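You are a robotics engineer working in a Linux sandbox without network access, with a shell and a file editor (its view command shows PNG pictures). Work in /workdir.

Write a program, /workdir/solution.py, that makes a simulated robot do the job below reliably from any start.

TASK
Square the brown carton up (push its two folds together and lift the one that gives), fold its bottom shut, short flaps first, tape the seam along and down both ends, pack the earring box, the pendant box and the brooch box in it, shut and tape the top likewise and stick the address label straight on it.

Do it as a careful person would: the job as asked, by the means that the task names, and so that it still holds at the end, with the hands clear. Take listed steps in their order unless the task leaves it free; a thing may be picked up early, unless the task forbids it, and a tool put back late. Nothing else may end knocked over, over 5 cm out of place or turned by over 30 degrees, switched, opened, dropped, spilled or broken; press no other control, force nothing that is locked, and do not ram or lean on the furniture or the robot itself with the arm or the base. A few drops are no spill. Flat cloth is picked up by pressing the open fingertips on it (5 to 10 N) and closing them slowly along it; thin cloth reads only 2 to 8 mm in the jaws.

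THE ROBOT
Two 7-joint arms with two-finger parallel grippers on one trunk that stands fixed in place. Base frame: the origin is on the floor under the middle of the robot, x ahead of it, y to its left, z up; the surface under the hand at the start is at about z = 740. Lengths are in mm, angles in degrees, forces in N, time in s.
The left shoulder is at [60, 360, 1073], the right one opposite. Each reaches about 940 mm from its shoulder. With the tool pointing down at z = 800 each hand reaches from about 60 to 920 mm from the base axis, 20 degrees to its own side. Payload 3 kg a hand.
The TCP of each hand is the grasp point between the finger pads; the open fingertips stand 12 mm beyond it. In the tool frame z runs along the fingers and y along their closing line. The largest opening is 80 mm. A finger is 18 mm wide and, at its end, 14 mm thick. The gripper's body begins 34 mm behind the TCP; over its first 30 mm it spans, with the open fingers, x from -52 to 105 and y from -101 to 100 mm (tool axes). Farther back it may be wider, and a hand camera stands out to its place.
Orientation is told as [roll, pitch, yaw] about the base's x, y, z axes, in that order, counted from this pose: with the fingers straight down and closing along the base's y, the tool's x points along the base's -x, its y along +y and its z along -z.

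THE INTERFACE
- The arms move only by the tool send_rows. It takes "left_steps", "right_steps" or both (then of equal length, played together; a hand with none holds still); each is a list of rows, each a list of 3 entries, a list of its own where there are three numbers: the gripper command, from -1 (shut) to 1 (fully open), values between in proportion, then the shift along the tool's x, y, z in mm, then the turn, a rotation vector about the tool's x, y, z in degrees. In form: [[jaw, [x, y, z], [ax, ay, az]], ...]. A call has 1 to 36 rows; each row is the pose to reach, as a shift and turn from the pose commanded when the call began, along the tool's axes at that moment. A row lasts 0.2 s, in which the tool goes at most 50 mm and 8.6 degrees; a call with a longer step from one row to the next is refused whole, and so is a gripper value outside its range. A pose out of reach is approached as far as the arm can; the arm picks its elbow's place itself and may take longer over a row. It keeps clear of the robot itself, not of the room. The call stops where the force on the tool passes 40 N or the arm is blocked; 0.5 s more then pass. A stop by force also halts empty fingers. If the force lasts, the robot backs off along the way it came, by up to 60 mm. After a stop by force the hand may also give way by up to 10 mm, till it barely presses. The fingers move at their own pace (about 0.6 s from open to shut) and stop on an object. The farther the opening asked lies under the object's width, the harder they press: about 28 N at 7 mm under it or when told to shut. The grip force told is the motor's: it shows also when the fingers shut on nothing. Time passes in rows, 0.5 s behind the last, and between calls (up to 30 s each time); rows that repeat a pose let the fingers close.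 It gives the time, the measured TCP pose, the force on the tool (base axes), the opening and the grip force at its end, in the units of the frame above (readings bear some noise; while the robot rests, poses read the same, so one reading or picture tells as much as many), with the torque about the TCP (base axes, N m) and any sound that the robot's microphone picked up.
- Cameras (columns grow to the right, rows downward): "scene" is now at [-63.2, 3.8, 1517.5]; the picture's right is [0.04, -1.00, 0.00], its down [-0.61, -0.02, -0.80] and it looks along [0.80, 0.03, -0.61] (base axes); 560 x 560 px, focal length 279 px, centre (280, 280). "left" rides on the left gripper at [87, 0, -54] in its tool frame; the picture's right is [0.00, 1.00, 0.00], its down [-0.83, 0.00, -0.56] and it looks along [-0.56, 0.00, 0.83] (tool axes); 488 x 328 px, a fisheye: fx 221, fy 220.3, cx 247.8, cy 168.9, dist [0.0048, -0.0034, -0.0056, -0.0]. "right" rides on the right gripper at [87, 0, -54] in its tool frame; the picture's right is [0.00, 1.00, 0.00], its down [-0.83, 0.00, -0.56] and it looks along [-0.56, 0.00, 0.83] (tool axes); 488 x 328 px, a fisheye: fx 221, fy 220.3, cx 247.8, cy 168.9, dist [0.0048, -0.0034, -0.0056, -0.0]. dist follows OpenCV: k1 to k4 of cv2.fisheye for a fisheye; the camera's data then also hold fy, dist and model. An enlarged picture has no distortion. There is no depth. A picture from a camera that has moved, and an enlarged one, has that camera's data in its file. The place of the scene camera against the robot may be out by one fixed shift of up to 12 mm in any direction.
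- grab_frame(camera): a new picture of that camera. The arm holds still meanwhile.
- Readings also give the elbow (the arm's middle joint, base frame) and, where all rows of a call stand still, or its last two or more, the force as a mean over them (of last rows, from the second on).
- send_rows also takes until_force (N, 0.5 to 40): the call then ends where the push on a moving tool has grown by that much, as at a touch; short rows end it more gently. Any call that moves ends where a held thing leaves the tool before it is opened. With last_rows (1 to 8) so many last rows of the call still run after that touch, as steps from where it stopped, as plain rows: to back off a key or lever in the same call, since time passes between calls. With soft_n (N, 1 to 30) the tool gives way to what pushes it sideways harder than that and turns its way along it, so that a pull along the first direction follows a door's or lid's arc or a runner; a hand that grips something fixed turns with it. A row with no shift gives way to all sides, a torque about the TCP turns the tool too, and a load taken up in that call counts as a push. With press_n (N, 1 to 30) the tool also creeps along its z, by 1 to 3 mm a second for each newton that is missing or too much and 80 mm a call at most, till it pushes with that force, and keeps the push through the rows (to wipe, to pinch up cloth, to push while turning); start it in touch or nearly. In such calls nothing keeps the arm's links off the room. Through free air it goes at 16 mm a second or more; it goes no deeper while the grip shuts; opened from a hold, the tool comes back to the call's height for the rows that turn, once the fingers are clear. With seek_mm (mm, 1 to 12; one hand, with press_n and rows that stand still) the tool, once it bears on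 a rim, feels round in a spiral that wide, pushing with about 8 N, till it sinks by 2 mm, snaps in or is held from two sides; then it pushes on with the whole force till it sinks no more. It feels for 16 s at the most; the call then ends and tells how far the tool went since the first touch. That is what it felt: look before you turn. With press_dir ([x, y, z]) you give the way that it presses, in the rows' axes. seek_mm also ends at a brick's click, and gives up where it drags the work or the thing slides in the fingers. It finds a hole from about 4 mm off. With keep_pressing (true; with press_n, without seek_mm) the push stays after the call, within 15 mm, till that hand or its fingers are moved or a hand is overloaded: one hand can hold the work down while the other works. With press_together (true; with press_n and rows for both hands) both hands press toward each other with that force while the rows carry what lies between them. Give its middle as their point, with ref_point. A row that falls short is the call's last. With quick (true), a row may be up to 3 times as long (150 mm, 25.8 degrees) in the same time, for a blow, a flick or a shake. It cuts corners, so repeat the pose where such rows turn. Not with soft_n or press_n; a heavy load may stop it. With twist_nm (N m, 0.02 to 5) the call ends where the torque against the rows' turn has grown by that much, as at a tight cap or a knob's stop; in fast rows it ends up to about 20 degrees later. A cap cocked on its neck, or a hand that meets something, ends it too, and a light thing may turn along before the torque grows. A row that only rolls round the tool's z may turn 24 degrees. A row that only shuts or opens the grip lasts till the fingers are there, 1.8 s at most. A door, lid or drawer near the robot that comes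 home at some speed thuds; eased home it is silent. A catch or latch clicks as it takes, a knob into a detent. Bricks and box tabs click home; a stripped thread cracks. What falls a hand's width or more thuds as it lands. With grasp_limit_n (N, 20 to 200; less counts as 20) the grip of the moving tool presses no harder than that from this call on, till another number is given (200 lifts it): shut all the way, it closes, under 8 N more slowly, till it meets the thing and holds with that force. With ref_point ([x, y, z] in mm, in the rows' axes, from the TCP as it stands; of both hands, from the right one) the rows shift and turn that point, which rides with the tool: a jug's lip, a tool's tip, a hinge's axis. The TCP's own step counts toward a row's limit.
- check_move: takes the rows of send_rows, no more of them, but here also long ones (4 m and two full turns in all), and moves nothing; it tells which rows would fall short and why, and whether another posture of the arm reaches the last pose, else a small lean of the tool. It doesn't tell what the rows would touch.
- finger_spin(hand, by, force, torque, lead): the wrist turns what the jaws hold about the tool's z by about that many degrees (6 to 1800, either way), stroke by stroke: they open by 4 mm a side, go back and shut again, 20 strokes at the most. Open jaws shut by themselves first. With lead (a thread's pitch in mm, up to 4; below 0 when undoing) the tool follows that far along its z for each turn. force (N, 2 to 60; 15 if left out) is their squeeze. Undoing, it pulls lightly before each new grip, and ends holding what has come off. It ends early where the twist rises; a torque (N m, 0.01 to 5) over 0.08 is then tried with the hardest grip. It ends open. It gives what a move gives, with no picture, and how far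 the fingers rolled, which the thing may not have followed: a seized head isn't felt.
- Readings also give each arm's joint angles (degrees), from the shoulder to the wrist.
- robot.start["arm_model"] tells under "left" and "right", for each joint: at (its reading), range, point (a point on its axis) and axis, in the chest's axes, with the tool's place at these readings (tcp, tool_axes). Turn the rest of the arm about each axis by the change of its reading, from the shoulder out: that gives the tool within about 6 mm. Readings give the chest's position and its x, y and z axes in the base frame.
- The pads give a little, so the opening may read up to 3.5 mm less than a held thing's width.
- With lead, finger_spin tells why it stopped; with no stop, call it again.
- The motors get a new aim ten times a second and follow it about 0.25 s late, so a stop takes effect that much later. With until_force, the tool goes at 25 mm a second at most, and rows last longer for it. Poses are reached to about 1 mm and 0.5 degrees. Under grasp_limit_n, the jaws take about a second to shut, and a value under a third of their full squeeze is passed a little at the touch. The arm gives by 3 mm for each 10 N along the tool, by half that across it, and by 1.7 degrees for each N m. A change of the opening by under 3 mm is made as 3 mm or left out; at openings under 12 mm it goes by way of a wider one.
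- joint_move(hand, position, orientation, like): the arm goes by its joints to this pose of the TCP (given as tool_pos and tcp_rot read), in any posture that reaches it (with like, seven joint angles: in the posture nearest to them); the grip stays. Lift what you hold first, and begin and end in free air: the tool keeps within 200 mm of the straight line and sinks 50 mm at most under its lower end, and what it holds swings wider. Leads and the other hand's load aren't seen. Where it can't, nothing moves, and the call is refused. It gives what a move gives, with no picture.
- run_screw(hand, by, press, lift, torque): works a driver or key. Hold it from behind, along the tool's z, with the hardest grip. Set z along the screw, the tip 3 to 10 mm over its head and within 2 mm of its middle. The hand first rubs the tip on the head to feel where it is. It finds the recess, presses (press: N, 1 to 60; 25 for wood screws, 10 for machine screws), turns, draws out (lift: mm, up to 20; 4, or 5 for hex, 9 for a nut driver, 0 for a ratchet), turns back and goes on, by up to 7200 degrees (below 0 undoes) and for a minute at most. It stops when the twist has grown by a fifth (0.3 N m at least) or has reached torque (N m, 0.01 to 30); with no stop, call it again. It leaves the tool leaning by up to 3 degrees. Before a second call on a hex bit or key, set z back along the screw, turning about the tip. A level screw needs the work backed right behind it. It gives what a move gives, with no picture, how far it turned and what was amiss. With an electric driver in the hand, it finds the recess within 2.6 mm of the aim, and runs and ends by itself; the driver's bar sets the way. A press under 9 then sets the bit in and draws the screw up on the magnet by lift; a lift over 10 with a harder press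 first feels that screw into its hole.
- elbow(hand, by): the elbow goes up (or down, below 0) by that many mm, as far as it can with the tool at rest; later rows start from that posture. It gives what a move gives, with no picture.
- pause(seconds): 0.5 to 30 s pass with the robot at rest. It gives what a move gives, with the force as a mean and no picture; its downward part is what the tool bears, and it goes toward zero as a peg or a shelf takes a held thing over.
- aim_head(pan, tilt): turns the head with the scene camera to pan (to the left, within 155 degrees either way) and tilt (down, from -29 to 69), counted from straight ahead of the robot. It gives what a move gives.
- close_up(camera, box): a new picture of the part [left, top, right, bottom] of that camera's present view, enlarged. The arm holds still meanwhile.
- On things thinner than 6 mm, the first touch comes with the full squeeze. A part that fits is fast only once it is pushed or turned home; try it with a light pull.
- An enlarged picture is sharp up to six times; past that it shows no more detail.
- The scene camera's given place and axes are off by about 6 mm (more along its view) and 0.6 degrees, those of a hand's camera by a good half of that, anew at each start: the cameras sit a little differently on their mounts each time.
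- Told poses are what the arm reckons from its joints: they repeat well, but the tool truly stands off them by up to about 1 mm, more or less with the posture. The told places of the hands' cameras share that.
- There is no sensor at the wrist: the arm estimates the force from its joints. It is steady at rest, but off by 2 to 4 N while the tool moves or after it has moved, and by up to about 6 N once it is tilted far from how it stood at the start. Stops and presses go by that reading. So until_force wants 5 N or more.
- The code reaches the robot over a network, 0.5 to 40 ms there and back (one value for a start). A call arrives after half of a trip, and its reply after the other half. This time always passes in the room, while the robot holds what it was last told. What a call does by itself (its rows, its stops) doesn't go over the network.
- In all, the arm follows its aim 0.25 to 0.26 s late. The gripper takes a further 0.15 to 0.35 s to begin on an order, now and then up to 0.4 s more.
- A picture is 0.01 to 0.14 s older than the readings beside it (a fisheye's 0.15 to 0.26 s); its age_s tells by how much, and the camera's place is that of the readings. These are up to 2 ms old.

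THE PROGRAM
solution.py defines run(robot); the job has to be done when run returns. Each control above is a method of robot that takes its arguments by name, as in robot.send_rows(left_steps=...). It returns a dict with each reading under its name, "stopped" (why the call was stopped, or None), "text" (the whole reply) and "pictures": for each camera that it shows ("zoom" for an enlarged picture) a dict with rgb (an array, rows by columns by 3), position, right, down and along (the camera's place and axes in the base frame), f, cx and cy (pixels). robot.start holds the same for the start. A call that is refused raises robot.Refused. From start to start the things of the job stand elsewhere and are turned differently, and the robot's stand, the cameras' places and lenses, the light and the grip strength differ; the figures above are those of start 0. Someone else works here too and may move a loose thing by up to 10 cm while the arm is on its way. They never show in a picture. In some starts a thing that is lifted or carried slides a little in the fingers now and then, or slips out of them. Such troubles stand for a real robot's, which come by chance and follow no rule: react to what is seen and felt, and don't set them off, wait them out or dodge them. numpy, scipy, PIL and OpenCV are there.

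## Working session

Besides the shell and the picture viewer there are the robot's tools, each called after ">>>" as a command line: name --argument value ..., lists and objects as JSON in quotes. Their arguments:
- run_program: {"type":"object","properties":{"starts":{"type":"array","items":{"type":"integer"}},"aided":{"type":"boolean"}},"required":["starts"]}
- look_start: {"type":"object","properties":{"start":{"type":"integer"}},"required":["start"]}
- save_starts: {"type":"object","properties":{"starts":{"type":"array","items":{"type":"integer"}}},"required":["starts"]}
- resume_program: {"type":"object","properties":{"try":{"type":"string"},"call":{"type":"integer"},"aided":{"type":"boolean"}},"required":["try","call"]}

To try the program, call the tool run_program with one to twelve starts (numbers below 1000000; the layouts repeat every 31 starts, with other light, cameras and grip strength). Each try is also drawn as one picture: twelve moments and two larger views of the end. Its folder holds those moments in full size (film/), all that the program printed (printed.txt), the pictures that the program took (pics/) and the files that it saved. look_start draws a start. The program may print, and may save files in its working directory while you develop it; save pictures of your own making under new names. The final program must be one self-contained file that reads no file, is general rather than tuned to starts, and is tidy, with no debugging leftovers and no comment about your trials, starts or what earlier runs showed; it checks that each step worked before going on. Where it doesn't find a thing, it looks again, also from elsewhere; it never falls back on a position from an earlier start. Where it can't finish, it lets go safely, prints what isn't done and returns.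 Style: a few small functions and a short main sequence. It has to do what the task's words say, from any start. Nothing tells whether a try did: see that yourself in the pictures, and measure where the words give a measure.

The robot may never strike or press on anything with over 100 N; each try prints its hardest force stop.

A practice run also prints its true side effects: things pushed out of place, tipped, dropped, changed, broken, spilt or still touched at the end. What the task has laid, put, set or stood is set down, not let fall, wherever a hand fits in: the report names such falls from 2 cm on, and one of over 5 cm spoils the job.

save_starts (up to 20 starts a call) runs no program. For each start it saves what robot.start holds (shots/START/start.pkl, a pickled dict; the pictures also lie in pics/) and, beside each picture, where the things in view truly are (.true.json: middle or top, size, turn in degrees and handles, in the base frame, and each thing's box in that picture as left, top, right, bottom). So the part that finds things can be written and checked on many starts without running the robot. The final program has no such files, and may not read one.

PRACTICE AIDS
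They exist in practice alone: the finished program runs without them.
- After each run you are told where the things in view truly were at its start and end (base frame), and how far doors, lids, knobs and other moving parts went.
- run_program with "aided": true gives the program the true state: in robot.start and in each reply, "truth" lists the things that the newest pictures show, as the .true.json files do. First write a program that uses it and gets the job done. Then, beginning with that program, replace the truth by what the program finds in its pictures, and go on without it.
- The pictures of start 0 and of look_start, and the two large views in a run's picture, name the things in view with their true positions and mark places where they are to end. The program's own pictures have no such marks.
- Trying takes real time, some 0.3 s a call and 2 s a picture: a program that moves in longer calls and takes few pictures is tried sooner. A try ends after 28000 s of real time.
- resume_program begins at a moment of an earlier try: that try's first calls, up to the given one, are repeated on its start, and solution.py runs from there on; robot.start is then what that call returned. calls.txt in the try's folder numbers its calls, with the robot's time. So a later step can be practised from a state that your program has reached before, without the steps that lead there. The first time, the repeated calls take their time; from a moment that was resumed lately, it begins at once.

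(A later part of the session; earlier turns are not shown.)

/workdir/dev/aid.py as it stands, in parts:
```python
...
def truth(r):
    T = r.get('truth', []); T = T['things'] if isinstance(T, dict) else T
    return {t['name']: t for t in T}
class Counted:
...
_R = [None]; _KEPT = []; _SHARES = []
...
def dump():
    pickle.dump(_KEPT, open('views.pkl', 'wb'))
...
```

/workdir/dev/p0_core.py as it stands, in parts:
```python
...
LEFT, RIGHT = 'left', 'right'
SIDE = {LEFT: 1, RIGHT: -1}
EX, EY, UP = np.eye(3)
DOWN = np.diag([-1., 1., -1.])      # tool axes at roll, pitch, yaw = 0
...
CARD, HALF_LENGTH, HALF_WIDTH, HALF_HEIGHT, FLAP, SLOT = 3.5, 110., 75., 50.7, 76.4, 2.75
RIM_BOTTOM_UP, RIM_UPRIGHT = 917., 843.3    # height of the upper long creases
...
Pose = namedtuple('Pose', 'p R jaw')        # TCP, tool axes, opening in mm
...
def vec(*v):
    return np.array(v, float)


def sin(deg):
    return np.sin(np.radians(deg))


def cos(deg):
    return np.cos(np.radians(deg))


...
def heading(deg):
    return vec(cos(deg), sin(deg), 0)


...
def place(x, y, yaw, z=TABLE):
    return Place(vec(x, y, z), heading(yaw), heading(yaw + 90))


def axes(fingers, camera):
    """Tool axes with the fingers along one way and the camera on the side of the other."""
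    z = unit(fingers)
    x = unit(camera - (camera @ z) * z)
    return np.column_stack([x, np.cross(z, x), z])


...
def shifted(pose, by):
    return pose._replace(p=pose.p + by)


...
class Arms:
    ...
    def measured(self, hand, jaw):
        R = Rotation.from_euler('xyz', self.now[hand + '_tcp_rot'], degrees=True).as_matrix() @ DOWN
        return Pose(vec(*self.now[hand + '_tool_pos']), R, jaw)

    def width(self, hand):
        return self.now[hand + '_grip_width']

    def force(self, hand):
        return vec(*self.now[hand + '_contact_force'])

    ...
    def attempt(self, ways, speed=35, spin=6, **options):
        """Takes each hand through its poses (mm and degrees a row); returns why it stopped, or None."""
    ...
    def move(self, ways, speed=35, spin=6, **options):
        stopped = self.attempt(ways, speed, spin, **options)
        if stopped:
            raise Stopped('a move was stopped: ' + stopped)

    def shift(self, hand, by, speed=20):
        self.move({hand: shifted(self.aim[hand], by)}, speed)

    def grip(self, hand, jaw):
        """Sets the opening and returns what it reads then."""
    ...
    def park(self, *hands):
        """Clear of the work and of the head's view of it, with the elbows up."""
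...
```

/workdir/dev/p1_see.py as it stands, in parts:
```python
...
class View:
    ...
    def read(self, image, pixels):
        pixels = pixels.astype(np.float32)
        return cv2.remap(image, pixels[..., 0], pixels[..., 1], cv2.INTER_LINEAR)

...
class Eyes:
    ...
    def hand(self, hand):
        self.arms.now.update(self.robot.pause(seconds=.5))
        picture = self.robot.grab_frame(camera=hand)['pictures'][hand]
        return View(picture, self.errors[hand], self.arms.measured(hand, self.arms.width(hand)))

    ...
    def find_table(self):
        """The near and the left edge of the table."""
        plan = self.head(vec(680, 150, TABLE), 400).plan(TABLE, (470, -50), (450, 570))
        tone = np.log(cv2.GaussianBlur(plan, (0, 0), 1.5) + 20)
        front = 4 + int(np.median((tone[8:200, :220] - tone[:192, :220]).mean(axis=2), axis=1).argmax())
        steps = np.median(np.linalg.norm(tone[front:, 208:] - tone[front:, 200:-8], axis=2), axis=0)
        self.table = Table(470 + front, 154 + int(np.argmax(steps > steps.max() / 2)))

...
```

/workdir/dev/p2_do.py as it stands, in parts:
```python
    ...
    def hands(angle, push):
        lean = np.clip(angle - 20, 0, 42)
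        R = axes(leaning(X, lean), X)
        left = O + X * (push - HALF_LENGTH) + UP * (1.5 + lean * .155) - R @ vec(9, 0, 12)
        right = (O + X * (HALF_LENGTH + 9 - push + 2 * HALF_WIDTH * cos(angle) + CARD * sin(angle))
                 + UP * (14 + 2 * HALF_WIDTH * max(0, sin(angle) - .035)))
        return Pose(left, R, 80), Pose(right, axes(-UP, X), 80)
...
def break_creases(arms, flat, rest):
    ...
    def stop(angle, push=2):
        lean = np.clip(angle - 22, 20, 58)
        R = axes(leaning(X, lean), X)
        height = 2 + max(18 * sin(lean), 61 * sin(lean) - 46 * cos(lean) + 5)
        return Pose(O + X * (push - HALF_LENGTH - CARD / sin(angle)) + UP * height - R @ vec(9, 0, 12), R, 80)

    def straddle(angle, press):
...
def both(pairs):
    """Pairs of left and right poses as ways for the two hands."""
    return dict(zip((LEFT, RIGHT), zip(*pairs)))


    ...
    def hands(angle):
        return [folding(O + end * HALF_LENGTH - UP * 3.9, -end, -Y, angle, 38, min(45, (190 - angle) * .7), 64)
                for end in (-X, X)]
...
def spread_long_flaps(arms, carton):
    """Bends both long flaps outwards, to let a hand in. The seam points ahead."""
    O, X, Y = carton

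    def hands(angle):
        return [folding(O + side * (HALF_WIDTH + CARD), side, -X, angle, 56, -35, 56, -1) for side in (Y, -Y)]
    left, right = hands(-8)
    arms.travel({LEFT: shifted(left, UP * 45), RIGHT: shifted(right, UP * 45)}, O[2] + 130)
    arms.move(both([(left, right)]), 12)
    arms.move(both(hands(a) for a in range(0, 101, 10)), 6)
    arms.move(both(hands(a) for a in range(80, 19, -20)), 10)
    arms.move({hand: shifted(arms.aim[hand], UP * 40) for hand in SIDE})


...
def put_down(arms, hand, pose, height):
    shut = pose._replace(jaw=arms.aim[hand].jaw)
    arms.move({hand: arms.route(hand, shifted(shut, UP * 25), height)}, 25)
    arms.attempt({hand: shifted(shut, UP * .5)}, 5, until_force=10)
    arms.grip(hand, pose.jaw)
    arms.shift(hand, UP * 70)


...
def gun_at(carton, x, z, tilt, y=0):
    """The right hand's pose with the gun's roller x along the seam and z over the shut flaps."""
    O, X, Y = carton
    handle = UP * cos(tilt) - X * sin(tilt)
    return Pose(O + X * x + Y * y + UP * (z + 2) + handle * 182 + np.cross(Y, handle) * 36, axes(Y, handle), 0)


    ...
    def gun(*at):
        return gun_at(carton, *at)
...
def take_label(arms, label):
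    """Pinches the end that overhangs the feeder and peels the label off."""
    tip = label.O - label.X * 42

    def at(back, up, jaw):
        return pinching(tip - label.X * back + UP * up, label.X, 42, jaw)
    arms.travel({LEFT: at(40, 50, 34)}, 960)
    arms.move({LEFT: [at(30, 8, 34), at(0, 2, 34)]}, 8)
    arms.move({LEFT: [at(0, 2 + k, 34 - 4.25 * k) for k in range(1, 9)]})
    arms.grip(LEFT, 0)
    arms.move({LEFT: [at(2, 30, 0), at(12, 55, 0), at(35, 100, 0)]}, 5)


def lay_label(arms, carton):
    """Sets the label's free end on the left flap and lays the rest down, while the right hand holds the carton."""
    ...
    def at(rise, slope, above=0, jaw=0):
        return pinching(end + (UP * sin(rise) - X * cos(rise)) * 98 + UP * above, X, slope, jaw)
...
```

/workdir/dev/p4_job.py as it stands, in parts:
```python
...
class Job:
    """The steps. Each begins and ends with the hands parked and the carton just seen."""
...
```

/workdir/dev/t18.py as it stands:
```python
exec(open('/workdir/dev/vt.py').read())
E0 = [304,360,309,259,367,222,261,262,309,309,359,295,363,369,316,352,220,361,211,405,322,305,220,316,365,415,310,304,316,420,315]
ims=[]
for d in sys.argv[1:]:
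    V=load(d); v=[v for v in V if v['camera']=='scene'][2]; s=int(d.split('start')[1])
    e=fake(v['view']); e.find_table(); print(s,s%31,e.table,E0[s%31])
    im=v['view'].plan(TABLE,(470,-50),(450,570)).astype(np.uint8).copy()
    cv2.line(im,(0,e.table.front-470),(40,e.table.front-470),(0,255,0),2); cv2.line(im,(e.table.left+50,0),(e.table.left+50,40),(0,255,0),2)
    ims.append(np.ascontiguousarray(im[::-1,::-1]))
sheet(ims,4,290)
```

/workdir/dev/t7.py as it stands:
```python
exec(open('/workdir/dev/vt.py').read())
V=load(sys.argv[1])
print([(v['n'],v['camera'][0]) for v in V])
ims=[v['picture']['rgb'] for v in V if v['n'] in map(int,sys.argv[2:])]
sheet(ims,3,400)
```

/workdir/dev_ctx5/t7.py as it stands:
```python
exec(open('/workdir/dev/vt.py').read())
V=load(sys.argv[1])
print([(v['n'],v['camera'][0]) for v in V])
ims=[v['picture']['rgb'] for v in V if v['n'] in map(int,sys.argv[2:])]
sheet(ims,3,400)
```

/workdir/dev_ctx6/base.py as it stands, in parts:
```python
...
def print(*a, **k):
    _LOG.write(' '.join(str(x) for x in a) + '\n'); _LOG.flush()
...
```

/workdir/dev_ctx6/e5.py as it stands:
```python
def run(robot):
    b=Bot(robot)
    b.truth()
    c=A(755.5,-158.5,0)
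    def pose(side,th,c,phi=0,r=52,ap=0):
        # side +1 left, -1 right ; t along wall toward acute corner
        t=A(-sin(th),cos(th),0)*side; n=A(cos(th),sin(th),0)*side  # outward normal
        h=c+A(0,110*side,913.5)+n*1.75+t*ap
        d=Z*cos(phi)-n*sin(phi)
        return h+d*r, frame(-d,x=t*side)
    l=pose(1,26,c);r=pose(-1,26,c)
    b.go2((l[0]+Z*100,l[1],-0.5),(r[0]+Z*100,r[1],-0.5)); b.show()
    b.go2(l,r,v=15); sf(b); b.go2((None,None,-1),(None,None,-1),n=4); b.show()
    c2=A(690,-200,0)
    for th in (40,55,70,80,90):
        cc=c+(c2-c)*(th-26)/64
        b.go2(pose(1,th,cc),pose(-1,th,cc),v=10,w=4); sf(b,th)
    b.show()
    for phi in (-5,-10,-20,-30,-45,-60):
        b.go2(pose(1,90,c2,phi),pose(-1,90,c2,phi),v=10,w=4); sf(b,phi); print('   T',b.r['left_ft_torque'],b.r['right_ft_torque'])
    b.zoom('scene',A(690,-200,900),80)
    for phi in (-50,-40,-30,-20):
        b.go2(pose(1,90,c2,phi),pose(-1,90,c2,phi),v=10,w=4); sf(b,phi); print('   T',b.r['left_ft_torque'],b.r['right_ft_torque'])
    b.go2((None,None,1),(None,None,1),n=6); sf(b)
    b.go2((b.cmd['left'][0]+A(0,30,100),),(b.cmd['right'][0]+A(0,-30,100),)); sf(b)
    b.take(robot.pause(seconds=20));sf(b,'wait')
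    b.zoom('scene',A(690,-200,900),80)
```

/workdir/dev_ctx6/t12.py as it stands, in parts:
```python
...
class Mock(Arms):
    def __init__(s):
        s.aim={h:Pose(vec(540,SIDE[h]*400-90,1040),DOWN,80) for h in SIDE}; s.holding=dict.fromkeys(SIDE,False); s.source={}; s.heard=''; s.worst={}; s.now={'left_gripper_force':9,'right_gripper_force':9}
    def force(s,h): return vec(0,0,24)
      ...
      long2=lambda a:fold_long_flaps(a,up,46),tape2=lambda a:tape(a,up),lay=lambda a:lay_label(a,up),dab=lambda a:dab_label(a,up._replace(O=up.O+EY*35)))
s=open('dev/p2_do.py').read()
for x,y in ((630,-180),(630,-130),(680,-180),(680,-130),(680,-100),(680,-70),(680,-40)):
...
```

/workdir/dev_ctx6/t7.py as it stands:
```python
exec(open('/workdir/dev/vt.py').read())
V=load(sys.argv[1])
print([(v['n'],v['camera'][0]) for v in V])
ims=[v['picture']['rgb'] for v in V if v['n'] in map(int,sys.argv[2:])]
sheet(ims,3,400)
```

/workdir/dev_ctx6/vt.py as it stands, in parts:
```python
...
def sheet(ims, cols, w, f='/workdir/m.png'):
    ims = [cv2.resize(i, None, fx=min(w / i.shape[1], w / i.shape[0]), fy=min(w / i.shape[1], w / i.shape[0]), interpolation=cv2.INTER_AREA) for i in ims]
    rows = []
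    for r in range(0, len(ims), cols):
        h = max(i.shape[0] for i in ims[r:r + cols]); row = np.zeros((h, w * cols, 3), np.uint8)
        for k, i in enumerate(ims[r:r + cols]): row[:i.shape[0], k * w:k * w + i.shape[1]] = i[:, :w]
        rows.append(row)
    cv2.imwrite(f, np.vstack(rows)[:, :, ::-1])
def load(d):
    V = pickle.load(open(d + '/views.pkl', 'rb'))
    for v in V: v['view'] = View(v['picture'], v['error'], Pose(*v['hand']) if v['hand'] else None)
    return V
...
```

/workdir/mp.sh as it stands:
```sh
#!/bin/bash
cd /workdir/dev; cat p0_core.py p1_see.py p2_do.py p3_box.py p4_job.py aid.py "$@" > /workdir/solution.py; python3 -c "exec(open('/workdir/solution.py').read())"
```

View /workdir/m.png

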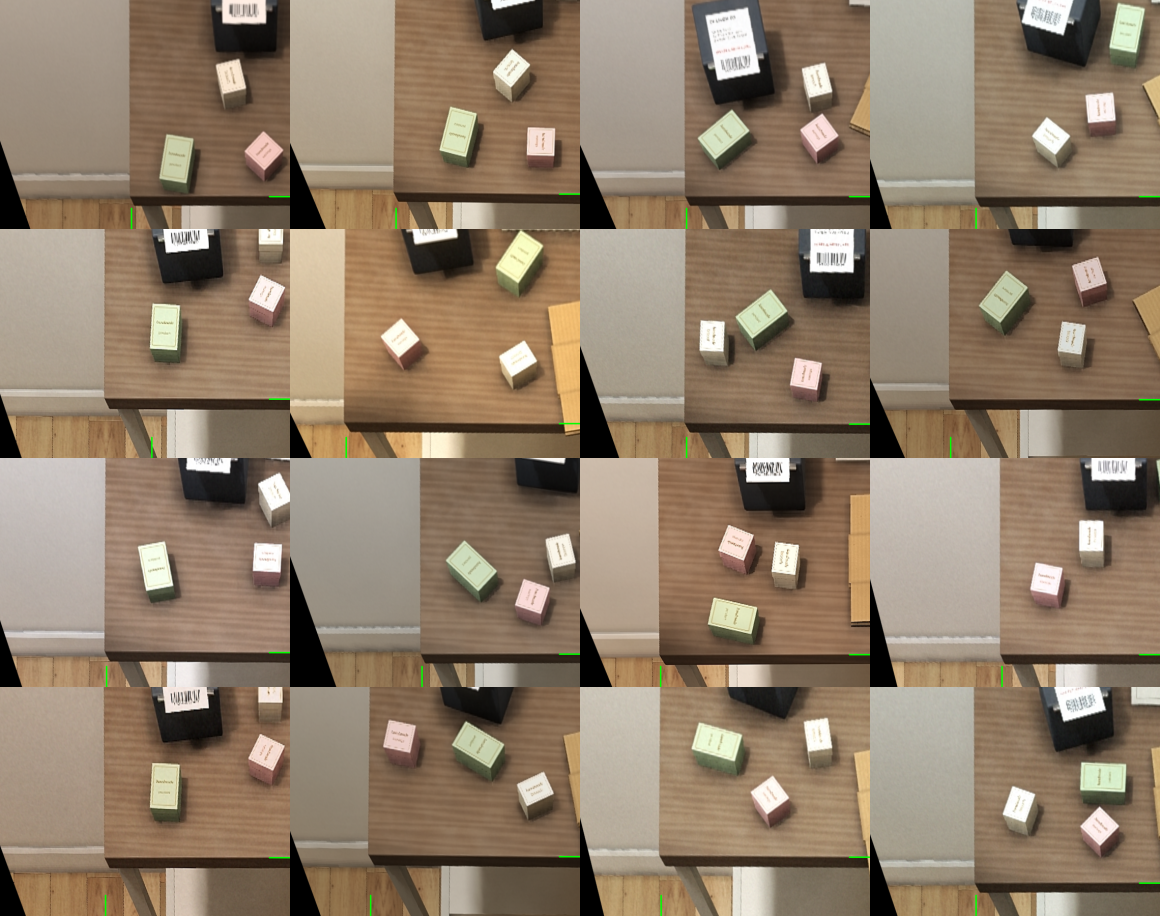

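```bash
cd /workdir
python3 dev/t7.py runs/061_start93 153 163 174 177 180 183 | cut -c1-300
```

```text
[(2, 's'), (5, 'r'), (8, 'r'), (11, 'r'), (15, 'l'), (18, 'l'), (20, 's'), (21, 's'), (22, 's'), (25, 'r'), (28, 'r'), (30, 's'), (31, 's'), (58, 'l'), (70, 's'), (71, 's'), (77, 's'), (78, 's'), (84, 's'), (85, 's'), (94, 's'), (114, 's'), (115, 's'), (124, 's'), (132, 's'), (140, 's'), (147, 's'),
```

View /workdir/m.png

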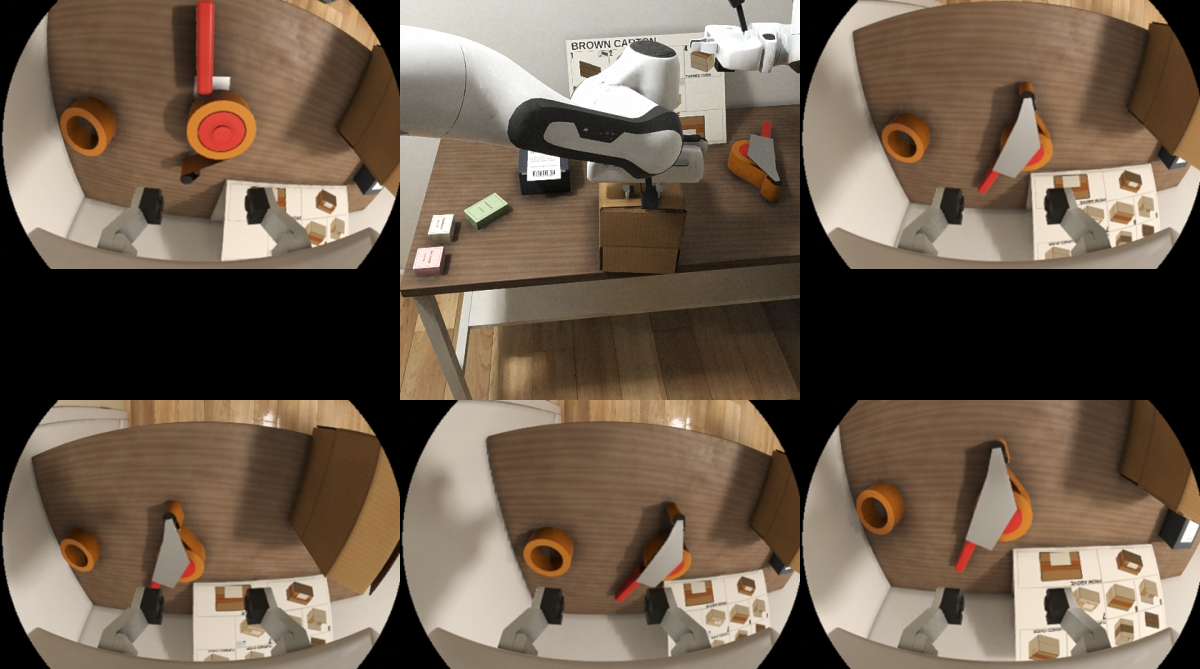

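```bash
cd /workdir && python3 - <<'E'
import re
def sub(f,a,b):
    s=open(f).read(); assert s.count(a)==1,(f,a,s.count(a)); open(f,'w').write(s.replace(a,b))
sub('dev/p1_see.py',"""        front = 4 + int(np.median((tone[8:200, :220] - tone[:192, :220]).mean(axis=2), axis=1).argmax())
        steps = np.median(np.linalg.norm(tone[front:, 208:] - tone[front:, 200:-8], axis=2), axis=0)
""","""        front = 4 + int(np.quantile((tone[8:200, :220] - tone[:192, :220]).mean(axis=2), .25, axis=1).argmax())
        steps = np.quantile(np.linalg.norm(tone[front:, 208:] - tone[front:, 200:-8], axis=2), .15, axis=0)
""")
sub('dev/p2_do.py',"""    arms.move(both(hands(a) for a in range(80, 19, -20)), 10)
    arms.move({hand: shifted(arms.aim[hand], UP * 40) for hand in SIDE})
""","""    arms.move({hand: shifted(arms.aim[hand], UP * 110) for hand in SIDE}, 12)
""")
sub('dev/p2_do.py',"""        return Pose(O + X * (push - HALF_LENGTH - CARD / sin(angle)) + UP * height - R @ vec(9, 0, 12), R, 80)
""","""        wall = ((height - CARD) * cos(angle) - CARD) / sin(angle) - HALF_LENGTH
        return Pose(O + X * (wall + push) + UP * height - R @ vec(9, 0, 12), R, 80)
""")
sub('dev/p2_do.py',"""    arms.move({LEFT: [at(0, 2 + k, 34 - 4.25 * k) for k in range(1, 9)]})
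""","""    arms.attempt({LEFT: [at(0, 2 + k, 34 - 4.25 * k) for k in range(1, 9)]})     # it may come off with a jerk
""")
E
python3 dev/t18.py runs/061_* runs/060_* | tr '\n' ';' | sed 's/Table(front=//g; s/ left=//g'
cat > dev/e30.py <<'E'

def run(robot):
    _R[0] = r = Counted(robot); job = Job(r); arms, eyes = job.arms, job.eyes
    arms.park(); home = eyes.gun(); c = place(635, -175, -5, RIM_BOTTOM_UP)
    arms.move({RIGHT: shifted(home, UP * 35)}, 20); arms.move({RIGHT: home}, 5); arms.grip(RIGHT, 0)
    eyes.hand(RIGHT); arms.shift(RIGHT, UP * 15, 8); eyes.hand(RIGHT)
    aside = Pose(vec(620, home.p[1], 1000), DOWN, 0)
    arms.move({RIGHT: aside}, 25); eyes.hand(RIGHT)
    arms.move({RIGHT: [gun_at(c, 60, 20, 0, -200), gun_at(c, 134, 0, -10, -110), gun_at(c, 134, -42, -10)]}, 25); eyes.hand(RIGHT)
    arms.move({RIGHT: aside}, 25)
    arms.move({RIGHT: shifted(home._replace(jaw=0), UP * 15)}, 25)
    arms.grip(RIGHT, 22.5); eyes.hand(RIGHT); arms.grip(RIGHT, 0); eyes.hand(RIGHT)
    dump()
E
./mp.sh e30.py
```

```text
100 7 533,261) 262;101 8 538,312) 309;102 9 533,310) 309;107 14 533,311) 316;116 23 585,311) 316;122 29 536,410) 420;93 0 536,310) 304;94 1 583,361) 360;95 2 537,310) 309;96 3 534,260) 259;97 4 533,362) 367;99 6 533,261) 261;36 5 534,211) 222;37 6 535,260) 261;43 12 586,362) 363;45 14 533,311) 316;46 15 585,360) 352;47 16 532,212) 220;59 28 534,311) 316;60 29 536,410) 420;63 1 585,360) 360;71 9 536,310) 309;80 18 536,212) 211;85 23 584,312) 316;
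```

>>> run_program --starts '[107,93]' --aided true

```text
start 107: the program ran to its end; ended at 44 s after 29 calls; force stops 0; side effects: tape gun is still touched; picture: runs/062_start107/film.png
truly, at the start (base frame, mm): brown carton middle [683.0, -167.0, 742.0], turned -65.0 degrees; earring box middle [678.0, 63.0, 755.0], turned 5.0 degrees; brown carton inside top [642.0, -186.0, 818.0], turned -65.0 degrees; pendant box middle [831.0, 13.0, 754.0], turned -101.0 degrees; brooch box middle [623.0, 157.0, 756.0], turned -129.0 degrees; address label middle [827.0, 145.0, 815.0], turned -107.0 degrees; brown carton back bottom flap middle [667.0, -341.0, 751.0], turned to 0.0 degrees (shut 90.0, open 0.0); brown carton front bottom flap middle [602.0, -205.0, 742.0], turned to 0.0 degrees (shut 90.0, open 0.0); brown carton left bottom flap middle [591.0, -172.0, 748.0], turned to 0.0 degrees (shut 90.0, open 0.0); brown carton back wall middle [747.0, -303.0, 751.0], turned to 178.0 degrees (shut 90.0, open 0.0); label feeder middle [851.0, 138.0, 777.0], turned -107.0 degrees; brown carton left wall middle [668.0, -136.0, 748.0], turned to 2.0 degrees (shut 90.0, open 0.0); brown carton back top flap middle [827.0, -265.0, 751.0], turned to 0.0 degrees (shut 90.0, open 0.0); brown carton front top flap middle [763.0, -129.0, 742.0], turned to 0.0 degrees (shut 90.0, open 0.0); brown carton left top flap middle [744.0, -99.0, 748.0], turned to 0.0 degrees (shut 90.0, open 0.0)
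truly, at the end (base frame, mm): brown carton middle [683.0, -167.0, 742.0], turned -65.0 degrees; earring box middle [678.0, 63.0, 755.0], turned 5.0 degrees; brown carton inside top [642.0, -186.0, 818.0], turned -65.0 degrees; pendant box middle [831.0, 13.0, 754.0], turned -101.0 degrees; brooch box middle [623.0, 157.0, 756.0], turned -129.0 degrees; address label middle [827.0, 145.0, 815.0], turned -107.0 degrees; red tape gun middle [813.0, -600.0, 769.0], turned 6.0 degrees; parcel tape roll middle [805.0, -775.0, 764.0], turned 0.0 degrees; brown carton right bottom flap middle [685.0, -371.0, 744.0], turned to -0.0 degrees (shut 90.0, open 0.0); brown carton right wall middle [762.0, -335.0, 744.0], turned to 2.0 degrees (shut 90.0, open 0.0); brown carton back bottom flap middle [667.0, -341.0, 751.0], turned to 0.0 degrees (shut 90.0, open 0.0); brown carton back wall middle [747.0, -303.0, 751.0], turned to 178.0 degrees (shut 90.0, open 0.0); brown carton right top flap middle [839.0, -298.0, 744.0], turned to -0.0 degrees (shut 90.0, open 0.0); brown carton back top flap middle [827.0, -265.0, 751.0], turned to 0.0 degrees (shut 90.0, open 0.0); carton leaflet middle [1006.0, -245.0, 873.0], turned -90.0 degrees
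truly, parts that move: brown carton back bottom flap turns from 90 (shut) to 0 (open) degrees: 0 at the start, 0 to 0 on the way, 0 at the end; brown carton front bottom flap turns from 90 (shut) to 0 (open) degrees: 0 at the start, 0 to 0 on the way, 0 at the end; brown carton left bottom flap turns from 90 (shut) to 0 (open) degrees: 0 at the start, 0 to 0 on the way, 0 at the end; brown carton back wall turns from 90 (shut) to 0 (open) degrees: 178 at the start, 178 to 178 on the way, 178 at the end; brown carton left wall turns from 90 (shut) to 0 (open) degrees: 2 at the start, 2 to 2 on the way, 2 at the end; brown carton back top flap turns from 90 (shut) to 0 (open) degrees: 0 at the start, 0 to 0 on the way, 0 at the end; brown carton front top flap turns from 90 (shut) to 0 (open) degrees: 0 at the start, 0 to 0 on the way, 0 at the end; brown carton left top flap turns from 90 (shut) to 0 (open) degrees: 0 at the start, 0 to 0 on the way, 0 at the end

start 93: the program ran to its end; ended at 43 s after 29 calls; force stops 0; side effects: tape gun is still touched; picture: runs/062_start93/film.png
truly, at the start (base frame, mm): brown carton middle [729.0, -187.0, 742.0], turned -104.0 degrees; earring box middle [606.0, 71.0, 755.0], turned -10.0 degrees; brown carton inside top [686.0, -177.0, 818.0], turned -104.0 degrees; pendant box middle [721.0, 157.0, 754.0], turned -142.0 degrees; brooch box middle [675.0, 249.0, 756.0], turned 178.0 degrees; address label middle [804.0, 21.0, 815.0], turned -90.0 degrees; brown carton back bottom flap middle [607.0, -311.0, 751.0], turned to 0.0 degrees (shut 90.0, open 0.0); brown carton right bottom flap middle [602.0, -346.0, 744.0], turned to -0.0 degrees (shut 90.0, open 0.0); brown carton front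 bottom flap middle [643.0, -166.0, 742.0], turned to 0.0 degrees (shut 90.0, open 0.0); brown carton left bottom flap middle [655.0, -133.0, 748.0], turned to 0.0 degrees (shut 90.0, open 0.0); brown carton back wall middle [693.0, -333.0, 751.0], turned to 178.0 degrees (shut 90.0, open 0.0); brown carton left wall middle [738.0, -153.0, 748.0], turned to 2.0 degrees (shut 90.0, open 0.0); label feeder middle [830.0, 21.0, 777.0], turned -90.0 degrees; brown carton back top flap middle [779.0, -354.0, 751.0], turned to 0.0 degrees (shut 90.0, open 0.0); brown carton front top flap middle [815.0, -209.0, 742.0], turned to 0.0 degrees (shut 90.0, open 0.0); brown carton left top flap middle [820.0, -174.0, 748.0], turned to 0.0 degrees (shut 90.0, open 0.0)
truly, at the end (base frame, mm): brown carton middle [729.0, -187.0, 742.0], turned -104.0 degrees; earring box middle [606.0, 71.0, 755.0], turned -10.0 degrees; brown carton inside top [686.0, -177.0, 818.0], turned -104.0 degrees; pendant box middle [721.0, 157.0, 754.0], turned -142.0 degrees; brooch box middle [675.0, 249.0, 756.0], turned 178.0 degrees; address label middle [804.0, 21.0, 815.0], turned -90.0 degrees; red tape gun middle [720.0, -540.0, 769.0], turned 9.0 degrees; brown carton right top flap middle [767.0, -387.0, 744.0], turned to -0.0 degrees (shut 90.0, open 0.0); brown carton right wall middle [684.0, -367.0, 744.0], turned to 2.0 degrees (shut 90.0, open 0.0); brown carton back top flap middle [779.0, -354.0, 751.0], turned to 0.0 degrees (shut 90.0, open 0.0); brown carton back wall middle [693.0, -333.0, 751.0], turned to 178.0 degrees (shut 90.0, open 0.0); brown carton right bottom flap middle [602.0, -346.0, 744.0], turned to -0.0 degrees (shut 90.0, open 0.0); parcel tape roll middle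 [805.0, -775.0, 764.0], turned 0.0 degrees; brown carton back bottom flap middle [607.0, -311.0, 751.0], turned to 0.0 degrees (shut 90.0, open 0.0); brown carton front top flap middle [815.0, -209.0, 742.0], turned to 0.0 degrees (shut 90.0, open 0.0); brown carton front bottom flap middle [643.0, -166.0, 742.0], turned to 0.0 degrees (shut 90.0, open 0.0)
truly, parts that move: brown carton back bottom flap turns from 90 (shut) to 0 (open) degrees: 0 at the start, 0 to 0 on the way, 0 at the end; brown carton right bottom flap turns from 90 (shut) to 0 (open) degrees: -0 at the start, -0 to -0 on the way, -0 at the end; brown carton front bottom flap turns from 90 (shut) to 0 (open) degrees: 0 at the start, 0 to 0 on the way, 0 at the end; brown carton left bottom flap turns from 90 (shut) to 0 (open) degrees: 0 at the start, 0 to 0 on the way, 0 at the end; brown carton back wall turns from 90 (shut) to 0 (open) degrees: 178 at the start, 178 to 178 on the way, 178 at the end; brown carton left wall turns from 90 (shut) to 0 (open) degrees: 2 at the start, 2 to 2 on the way, 2 at the end; brown carton back top flap turns from 90 (shut) to 0 (open) degrees: 0 at the start, 0 to 0 on the way, 0 at the end; brown carton front top flap turns from 90 (shut) to 0 (open) degrees: 0 at the start, 0 to 0 on the way, 0 at the end
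```

```bash
cd /workdir && for d in runs/062_*; do grep -E "^#" $d/log.txt | tail -12 | grep -o -E "^#[0-9]+ [a-z_<>]+:[0-9]+|rF\[[^]]*\]w[0-9]+|red:[^ ]*|STOP.*" | tr '\n' ' ' | sed -E 's/#/\n#/g'; done; cat > dev/t19.py <<'E'
exec(open('/workdir/dev/vt.py').read())
ims=[]
for d in sys.argv[1:]:
    ims+=[v['picture']['rgb'] for v in load(d)[-6:]]
sheet(ims,3,400)
E
python3 dev/t19.py runs/062_start107 runs/062_start93
```

```text
#2 gun:3 rF[0 -1 -1]w52 red:814,-603,769/6/0 
#5 gun:6 rF[-1 -2 2]w52 red:814,-603,769/6/0 
#8 run:3 rF[0 -4 2]w52 red:814,-603,769/6/0 
#9 run:3 rF[0 -1 2]w52 red:814,-603,769/6/0 
#10 grip:5 rF[0 -2 2]w22 red:814,-600,769/6/0 
#13 run:4 rF[1 -2 -2]w22 red:813,-600,780/6/4 
#16 run:6 rF[1 -2 -3]w22 red:658,-605,985/0/18 
#19 run:7 rF[-4 0 -6]w22 red:847,-181,1007/113/108 
#22 run:8 rF[0 0 -3]w22 red:659,-605,986/0/18 
#23 run:9 rF[0 0 -1]w22 red:814,-601,780/6/4 
#24 grip:5 rF[1 0 1]w23 red:814,-601,769/4/0 
#27 grip:5 rF[0 1 2]w22 red:813,-600,769/6/0 
#2 gun:3 rF[0 1 -2]w52 red:725,-541,769/8/0 
#5 gun:6 rF[0 0 -1]w52 red:725,-541,769/8/0 
#8 run:3 rF[-1 1 0]w52 red:725,-541,769/8/0 
#9 run:3 rF[-1 0 1]w52 red:725,-541,769/8/0 
#10 grip:5 rF[-2 2 2]w22 red:725,-539,769/9/0 
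#13 run:4 rF[0 0 -5]w22 red:725,-539,784/9/0 
#16 run:6 rF[0 1 -6]w22 red:663,-545,1000/0/0 
#19 run:7 rF[1 -3 -6]w22 red:845,-194,1004/175/90 
#22 run:8 rF[0 1 -3]w22 red:663,-546,999/0/1 
#23 run:9 rF[1 1 -4]w22 red:724,-539,784/9/0 
#24 grip:5 rF[0 0 1]w24 red:721,-544,769/4/0 
#27 grip:5 rF[-2 1 4]w22 red:720,-540,769/9/0 
```

View /workdir/m.png

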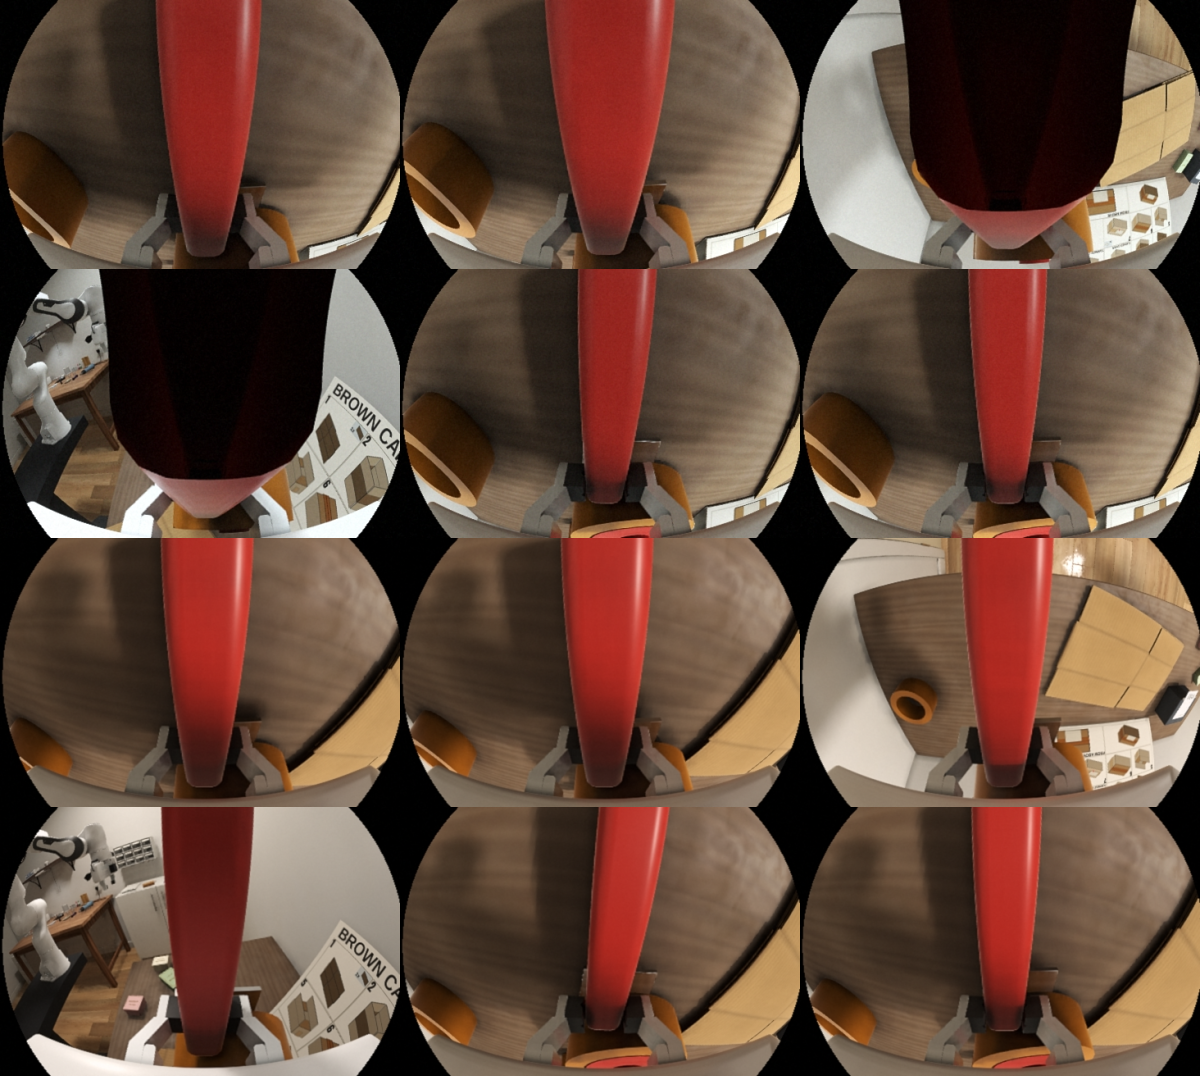

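```bash
cd /workdir && cat > dev/e30.py <<'E'

def run(robot):
    _R[0] = r = Counted(robot); job = Job(r); arms, eyes = job.arms, job.eyes
    arms.park(); home = eyes.gun()
    def gun():
        t = truth(r.last)['red tape gun']; return t
    def trial(u, dz=0, **opt):
        t = gun(); a = heading(t['yaw']); w = np.cross(UP, a); h = vec(*t['handles'][0])
        p = h + a * (228.5 + u) + UP * dz
        g = Pose(p, axes(-UP, -a), 40)
        arms.move({RIGHT: shifted(g, UP * 45)}, 20); arms.attempt({RIGHT: g}, 5, until_force=10); f0 = arms.force(RIGHT); t0 = vec(*arms.now['right_ft_torque'])
        arms.aim[RIGHT] = arms.aim[RIGHT]._replace(jaw=0); arms.attempt({RIGHT: [arms.aim[RIGHT]] * 8}, **opt); arms.holding[RIGHT] = True
        z = arms.measured(RIGHT, 0).p
        arms.shift(RIGHT, UP * 15, 8); arms.shift(RIGHT, UP * 60, 25); arms.now.update(r.pause(seconds=1)); 
        print(u, dz, opt, 'grip %.1f w %.1f' % (arms.now['right_gripper_force'], arms.width(RIGHT)), 'tilt', gun()['tilt'], 'F', arms.force(RIGHT) - f0, 'T', np.round((vec(*arms.now['right_ft_torque']) - t0) * 100), 'vision u', round((home.p - h) @ a - 228.5, 1), z.round(1))
        put_down(arms, RIGHT, g, 0); eyes.hand(RIGHT)
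    for u in (-172, -177, -182, -190, -200): trial(u)
    trial(-190, -5); trial(-190, 5); trial(-190, grasp_limit_n=70); trial(-190, grasp_limit_n=200)
    dump()
E
./mp.sh e30.py
```

```text
(no output)
```

>>> run_program --starts '[107,43]' --aided true

```text
start 107: the program ran to its end; ended at 157 s after 115 calls; force stops 0; side effects: none; picture: runs/063_start107/film.png
truly, at the start (base frame, mm): brown carton middle [683.0, -167.0, 742.0], turned -65.0 degrees; earring box middle [678.0, 63.0, 755.0], turned 5.0 degrees; brown carton inside top [642.0, -186.0, 818.0], turned -65.0 degrees; pendant box middle [831.0, 13.0, 754.0], turned -101.0 degrees; brooch box middle [623.0, 157.0, 756.0], turned -129.0 degrees; address label middle [827.0, 145.0, 815.0], turned -107.0 degrees; brown carton back bottom flap middle [667.0, -341.0, 751.0], turned to 0.0 degrees (shut 90.0, open 0.0); brown carton front bottom flap middle [602.0, -205.0, 742.0], turned to 0.0 degrees (shut 90.0, open 0.0); brown carton left bottom flap middle [591.0, -172.0, 748.0], turned to 0.0 degrees (shut 90.0, open 0.0); brown carton back wall middle [747.0, -303.0, 751.0], turned to 178.0 degrees (shut 90.0, open 0.0); label feeder middle [851.0, 138.0, 777.0], turned -107.0 degrees; brown carton left wall middle [668.0, -136.0, 748.0], turned to 2.0 degrees (shut 90.0, open 0.0); brown carton back top flap middle [827.0, -265.0, 751.0], turned to 0.0 degrees (shut 90.0, open 0.0); brown carton front top flap middle [763.0, -129.0, 742.0], turned to 0.0 degrees (shut 90.0, open 0.0); brown carton left top flap middle [744.0, -99.0, 748.0], turned to 0.0 degrees (shut 90.0, open 0.0)
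truly, at the end (base frame, mm): brown carton middle [683.0, -167.0, 742.0], turned -65.0 degrees; earring box middle [678.0, 63.0, 755.0], turned 5.0 degrees; brown carton inside top [642.0, -186.0, 818.0], turned -65.0 degrees; pendant box middle [831.0, 13.0, 754.0], turned -101.0 degrees; brooch box middle [623.0, 157.0, 756.0], turned -129.0 degrees; address label middle [827.0, 145.0, 815.0], turned -107.0 degrees; red tape gun middle [824.0, -608.0, 769.0], turned 6.0 degrees; parcel tape roll middle [805.0, -775.0, 764.0], turned 0.0 degrees; brown carton right bottom flap middle [685.0, -371.0, 744.0], turned to -0.0 degrees (shut 90.0, open 0.0); brown carton right wall middle [762.0, -335.0, 744.0], turned to 2.0 degrees (shut 90.0, open 0.0); brown carton back bottom flap middle [667.0, -341.0, 751.0], turned to 0.0 degrees (shut 90.0, open 0.0); brown carton back wall middle [747.0, -303.0, 751.0], turned to 178.0 degrees (shut 90.0, open 0.0); brown carton right top flap middle [839.0, -298.0, 744.0], turned to -0.0 degrees (shut 90.0, open 0.0); brown carton back top flap middle [827.0, -265.0, 751.0], turned to 0.0 degrees (shut 90.0, open 0.0); carton leaflet middle [1006.0, -245.0, 873.0], turned -90.0 degrees
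truly, parts that move: brown carton back bottom flap turns from 90 (shut) to 0 (open) degrees: 0 at the start, 0 to 0 on the way, 0 at the end; brown carton front bottom flap turns from 90 (shut) to 0 (open) degrees: 0 at the start, 0 to 0 on the way, 0 at the end; brown carton left bottom flap turns from 90 (shut) to 0 (open) degrees: 0 at the start, 0 to 0 on the way, 0 at the end; brown carton back wall turns from 90 (shut) to 0 (open) degrees: 178 at the start, 178 to 178 on the way, 178 at the end; brown carton left wall turns from 90 (shut) to 0 (open) degrees: 2 at the start, 2 to 2 on the way, 2 at the end; brown carton back top flap turns from 90 (shut) to 0 (open) degrees: 0 at the start, 0 to 0 on the way, 0 at the end; brown carton front top flap turns from 90 (shut) to 0 (open) degrees: 0 at the start, 0 to 0 on the way, 0 at the end; brown carton left top flap turns from 90 (shut) to 0 (open) degrees: 0 at the start, 0 to 0 on the way, 0 at the end
-172 0 {} grip 20.3 w 22.1 tilt 18 F [-0.5  2.5 -7.7] T [ -4.   1. -17.] vision u -176.3 [ 779.2 -624.4  768.6]
-177 0 {} grip 19.6 w 22.1 tilt 18 F [-0.5 -0.5 -4.5] T [ 0. 31. 20.] vision u -177.3 [ 775.1 -624.8  768.7]
-182 0 {} grip 20.0 w 22.1 tilt 19 F [-0.8 -0.1 -3.5] T [-10.  19.   8.] vision u -177.3 [ 770.1 -625.3  768.9]
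-190 0 {} grip 19.6 w 22.1 tilt 23 F [-1.1 -0.1 -1.8] T [-21. -29.  -2.] vision u -179.2 [ 764.4 -627.   769.2]
-200 0 {} grip 19.5 w 22.1 tilt 21 F [-0.9 -0.3 -0.9] T [-12.  11. -10.] vision u -180.2 [ 755.4 -627.7  769.1]
-190 -5 {} grip 20.2 w 22.1 tilt 22 F [ 0.   1.3 -6.4] T [-44.  35. -22.] vision u -181.1 [ 766.5 -628.1  764. ]
-190 5 {} grip 20.2 w 22.1 tilt 22 F [ 1.7  0.3 -5.2] T [-25.   0.  32.] vision u -182.1 [ 767.5 -628.7  774. ]
-190 0 {'grasp_limit_n': 70} grip 20.1 w 22.1 tilt 22 F [ 1.5 -1.1 -3.3] T [ 3. 19. 10.] vision u -183.0 [ 768.6 -629.   769.1]
-190 0 {'grasp_limit_n': 200} grip 20.4 w 22.1 tilt 23 F [-1.2 -0.5 -4.3] T [-12.   2.  -6.] vision u -184.9 [ 770.3 -629.6  769.3]

start 43: the program crashed; ended at 35 s after 24 calls; force stops 0; side effects: none; picture: runs/063_start43/film.png
truly, at the start (base frame, mm): brown carton middle [714.0, -146.0, 742.0], turned -79.0 degrees; earring box middle [784.0, 292.0, 755.0], turned -101.0 degrees; brown carton inside top [670.0, -155.0, 818.0], turned -79.0 degrees; pendant box middle [772.0, 144.0, 754.0], turned 150.0 degrees; brooch box middle [685.0, 35.0, 756.0], turned -64.0 degrees; address label middle [882.0, 154.0, 815.0], turned -108.0 degrees; brown carton front bottom flap middle [627.0, -163.0, 742.0], turned to 0.0 degrees (shut 90.0, open 0.0); brown carton left bottom flap middle [624.0, -128.0, 748.0], turned to 0.0 degrees (shut 90.0, open 0.0); brown carton back bottom flap middle [656.0, -310.0, 751.0], turned to 0.0 degrees (shut 90.0, open 0.0); brown carton left wall middle [707.0, -112.0, 748.0], turned to 2.0 degrees (shut 90.0, open 0.0); brown carton back wall middle [743.0, -293.0, 751.0], turned to 178.0 degrees (shut 90.0, open 0.0); brown carton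 left top flap middle [791.0, -95.0, 748.0], turned to 0.0 degrees (shut 90.0, open 0.0); brown carton front top flap middle [801.0, -129.0, 742.0], turned to 0.0 degrees (shut 90.0, open 0.0); brown carton back top flap middle [830.0, -276.0, 751.0], turned to 0.0 degrees (shut 90.0, open 0.0); label feeder middle [907.0, 145.0, 777.0], turned -108.0 degrees
truly, at the end (base frame, mm): brown carton middle [714.0, -146.0, 742.0], turned -79.0 degrees; earring box middle [784.0, 292.0, 755.0], turned -101.0 degrees; brown carton inside top [670.0, -155.0, 818.0], turned -79.0 degrees; pendant box middle [772.0, 144.0, 754.0], turned 150.0 degrees; brooch box middle [685.0, 35.0, 756.0], turned -64.0 degrees; address label middle [882.0, 154.0, 815.0], turned -108.0 degrees; red tape gun middle [788.0, -528.0, 769.0], turned -10.0 degrees; brown carton right wall middle [750.0, -328.0, 744.0], turned to 2.0 degrees (shut 90.0, open 0.0); parcel tape roll middle [855.0, -725.0, 764.0], turned 0.0 degrees; brown carton right bottom flap middle [666.0, -344.0, 744.0], turned to -0.0 degrees (shut 90.0, open 0.0); brown carton right top flap middle [833.0, -311.0, 744.0], turned to -0.0 degrees (shut 90.0, open 0.0); brown carton back wall middle [743.0, -293.0, 751.0], turned to 178.0 degrees (shut 90.0, open 0.0); brown carton back bottom flap middle [656.0, -310.0, 751.0], turned to 0.0 degrees (shut 90.0, open 0.0); brown carton back top flap middle [830.0, -276.0, 751.0], turned to 0.0 degrees (shut 90.0, open 0.0); brown carton front bottom flap middle [627.0, -163.0, 742.0], turned to 0.0 degrees (shut 90.0, open 0.0); brown carton front top flap middle [801.0, -129.0, 742.0], turned to 0.0 degrees (shut 90.0, open 0.0)
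truly, parts that move: brown carton front bottom flap turns from 90 (shut) to 0 (open) degrees: 0 at the start, 0 to 0 on the way, 0 at the end; brown carton left bottom flap turns from 90 (shut) to 0 (open) degrees: 0 at the start, 0 to 0 on the way, 0 at the end; brown carton back bottom flap turns from 90 (shut) to 0 (open) degrees: 0 at the start, 0 to 0 on the way, 0 at the end; brown carton left wall turns from 90 (shut) to 0 (open) degrees: 2 at the start, 2 to 2 on the way, 2 at the end; brown carton back wall turns from 90 (shut) to 0 (open) degrees: 178 at the start, 178 to 178 on the way, 178 at the end; brown carton left top flap turns from 90 (shut) to 0 (open) degrees: 0 at the start, 0 to 0 on the way, 0 at the end; brown carton front top flap turns from 90 (shut) to 0 (open) degrees: 0 at the start, 0 to 0 on the way, 0 at the end; brown carton back top flap turns from 90 (shut) to 0 (open) degrees: 0 at the start, 0 to 0 on the way, 0 at the end
-172 0 {} grip 26.9 w 22.0 tilt 1 F [-1.6  1.7 -1.1] T [-16.  12.   0.] vision u -183.1 [ 775.1 -526.7  768.5]
Traceback (most recent call last):
  File "solution.py", line 1538, in run
    for u in (-172, -177, -182, -190, -200): trial(u)
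                                             ~~~~~^^^
  File "solution.py", line 1535, in trial
    arms.shift(RIGHT, UP * 15, 8); arms.shift(RIGHT, UP * 60, 25); arms.now.update(r.pause(seconds=1));
                                   ~~~~~~~~~~^^^^^^^^^^^^^^^^^^^^
  File "solution.py", line 195, in shift
    self.move({hand: shifted(self.aim[hand], by)}, speed)
    ~~~~~~~~~^^^^^^^^^^^^^^^^^^^^^^^^^^^^^^^^^^^^^^^^^^^^
  File "solution.py", line 192, in move
    raise Stopped('a move was stopped: ' + stopped)
<run_path>.Stopped: a move was stopped: stopped in row 3 (right hand): the held thing left the tool; the commanded pose is now the measured one
```

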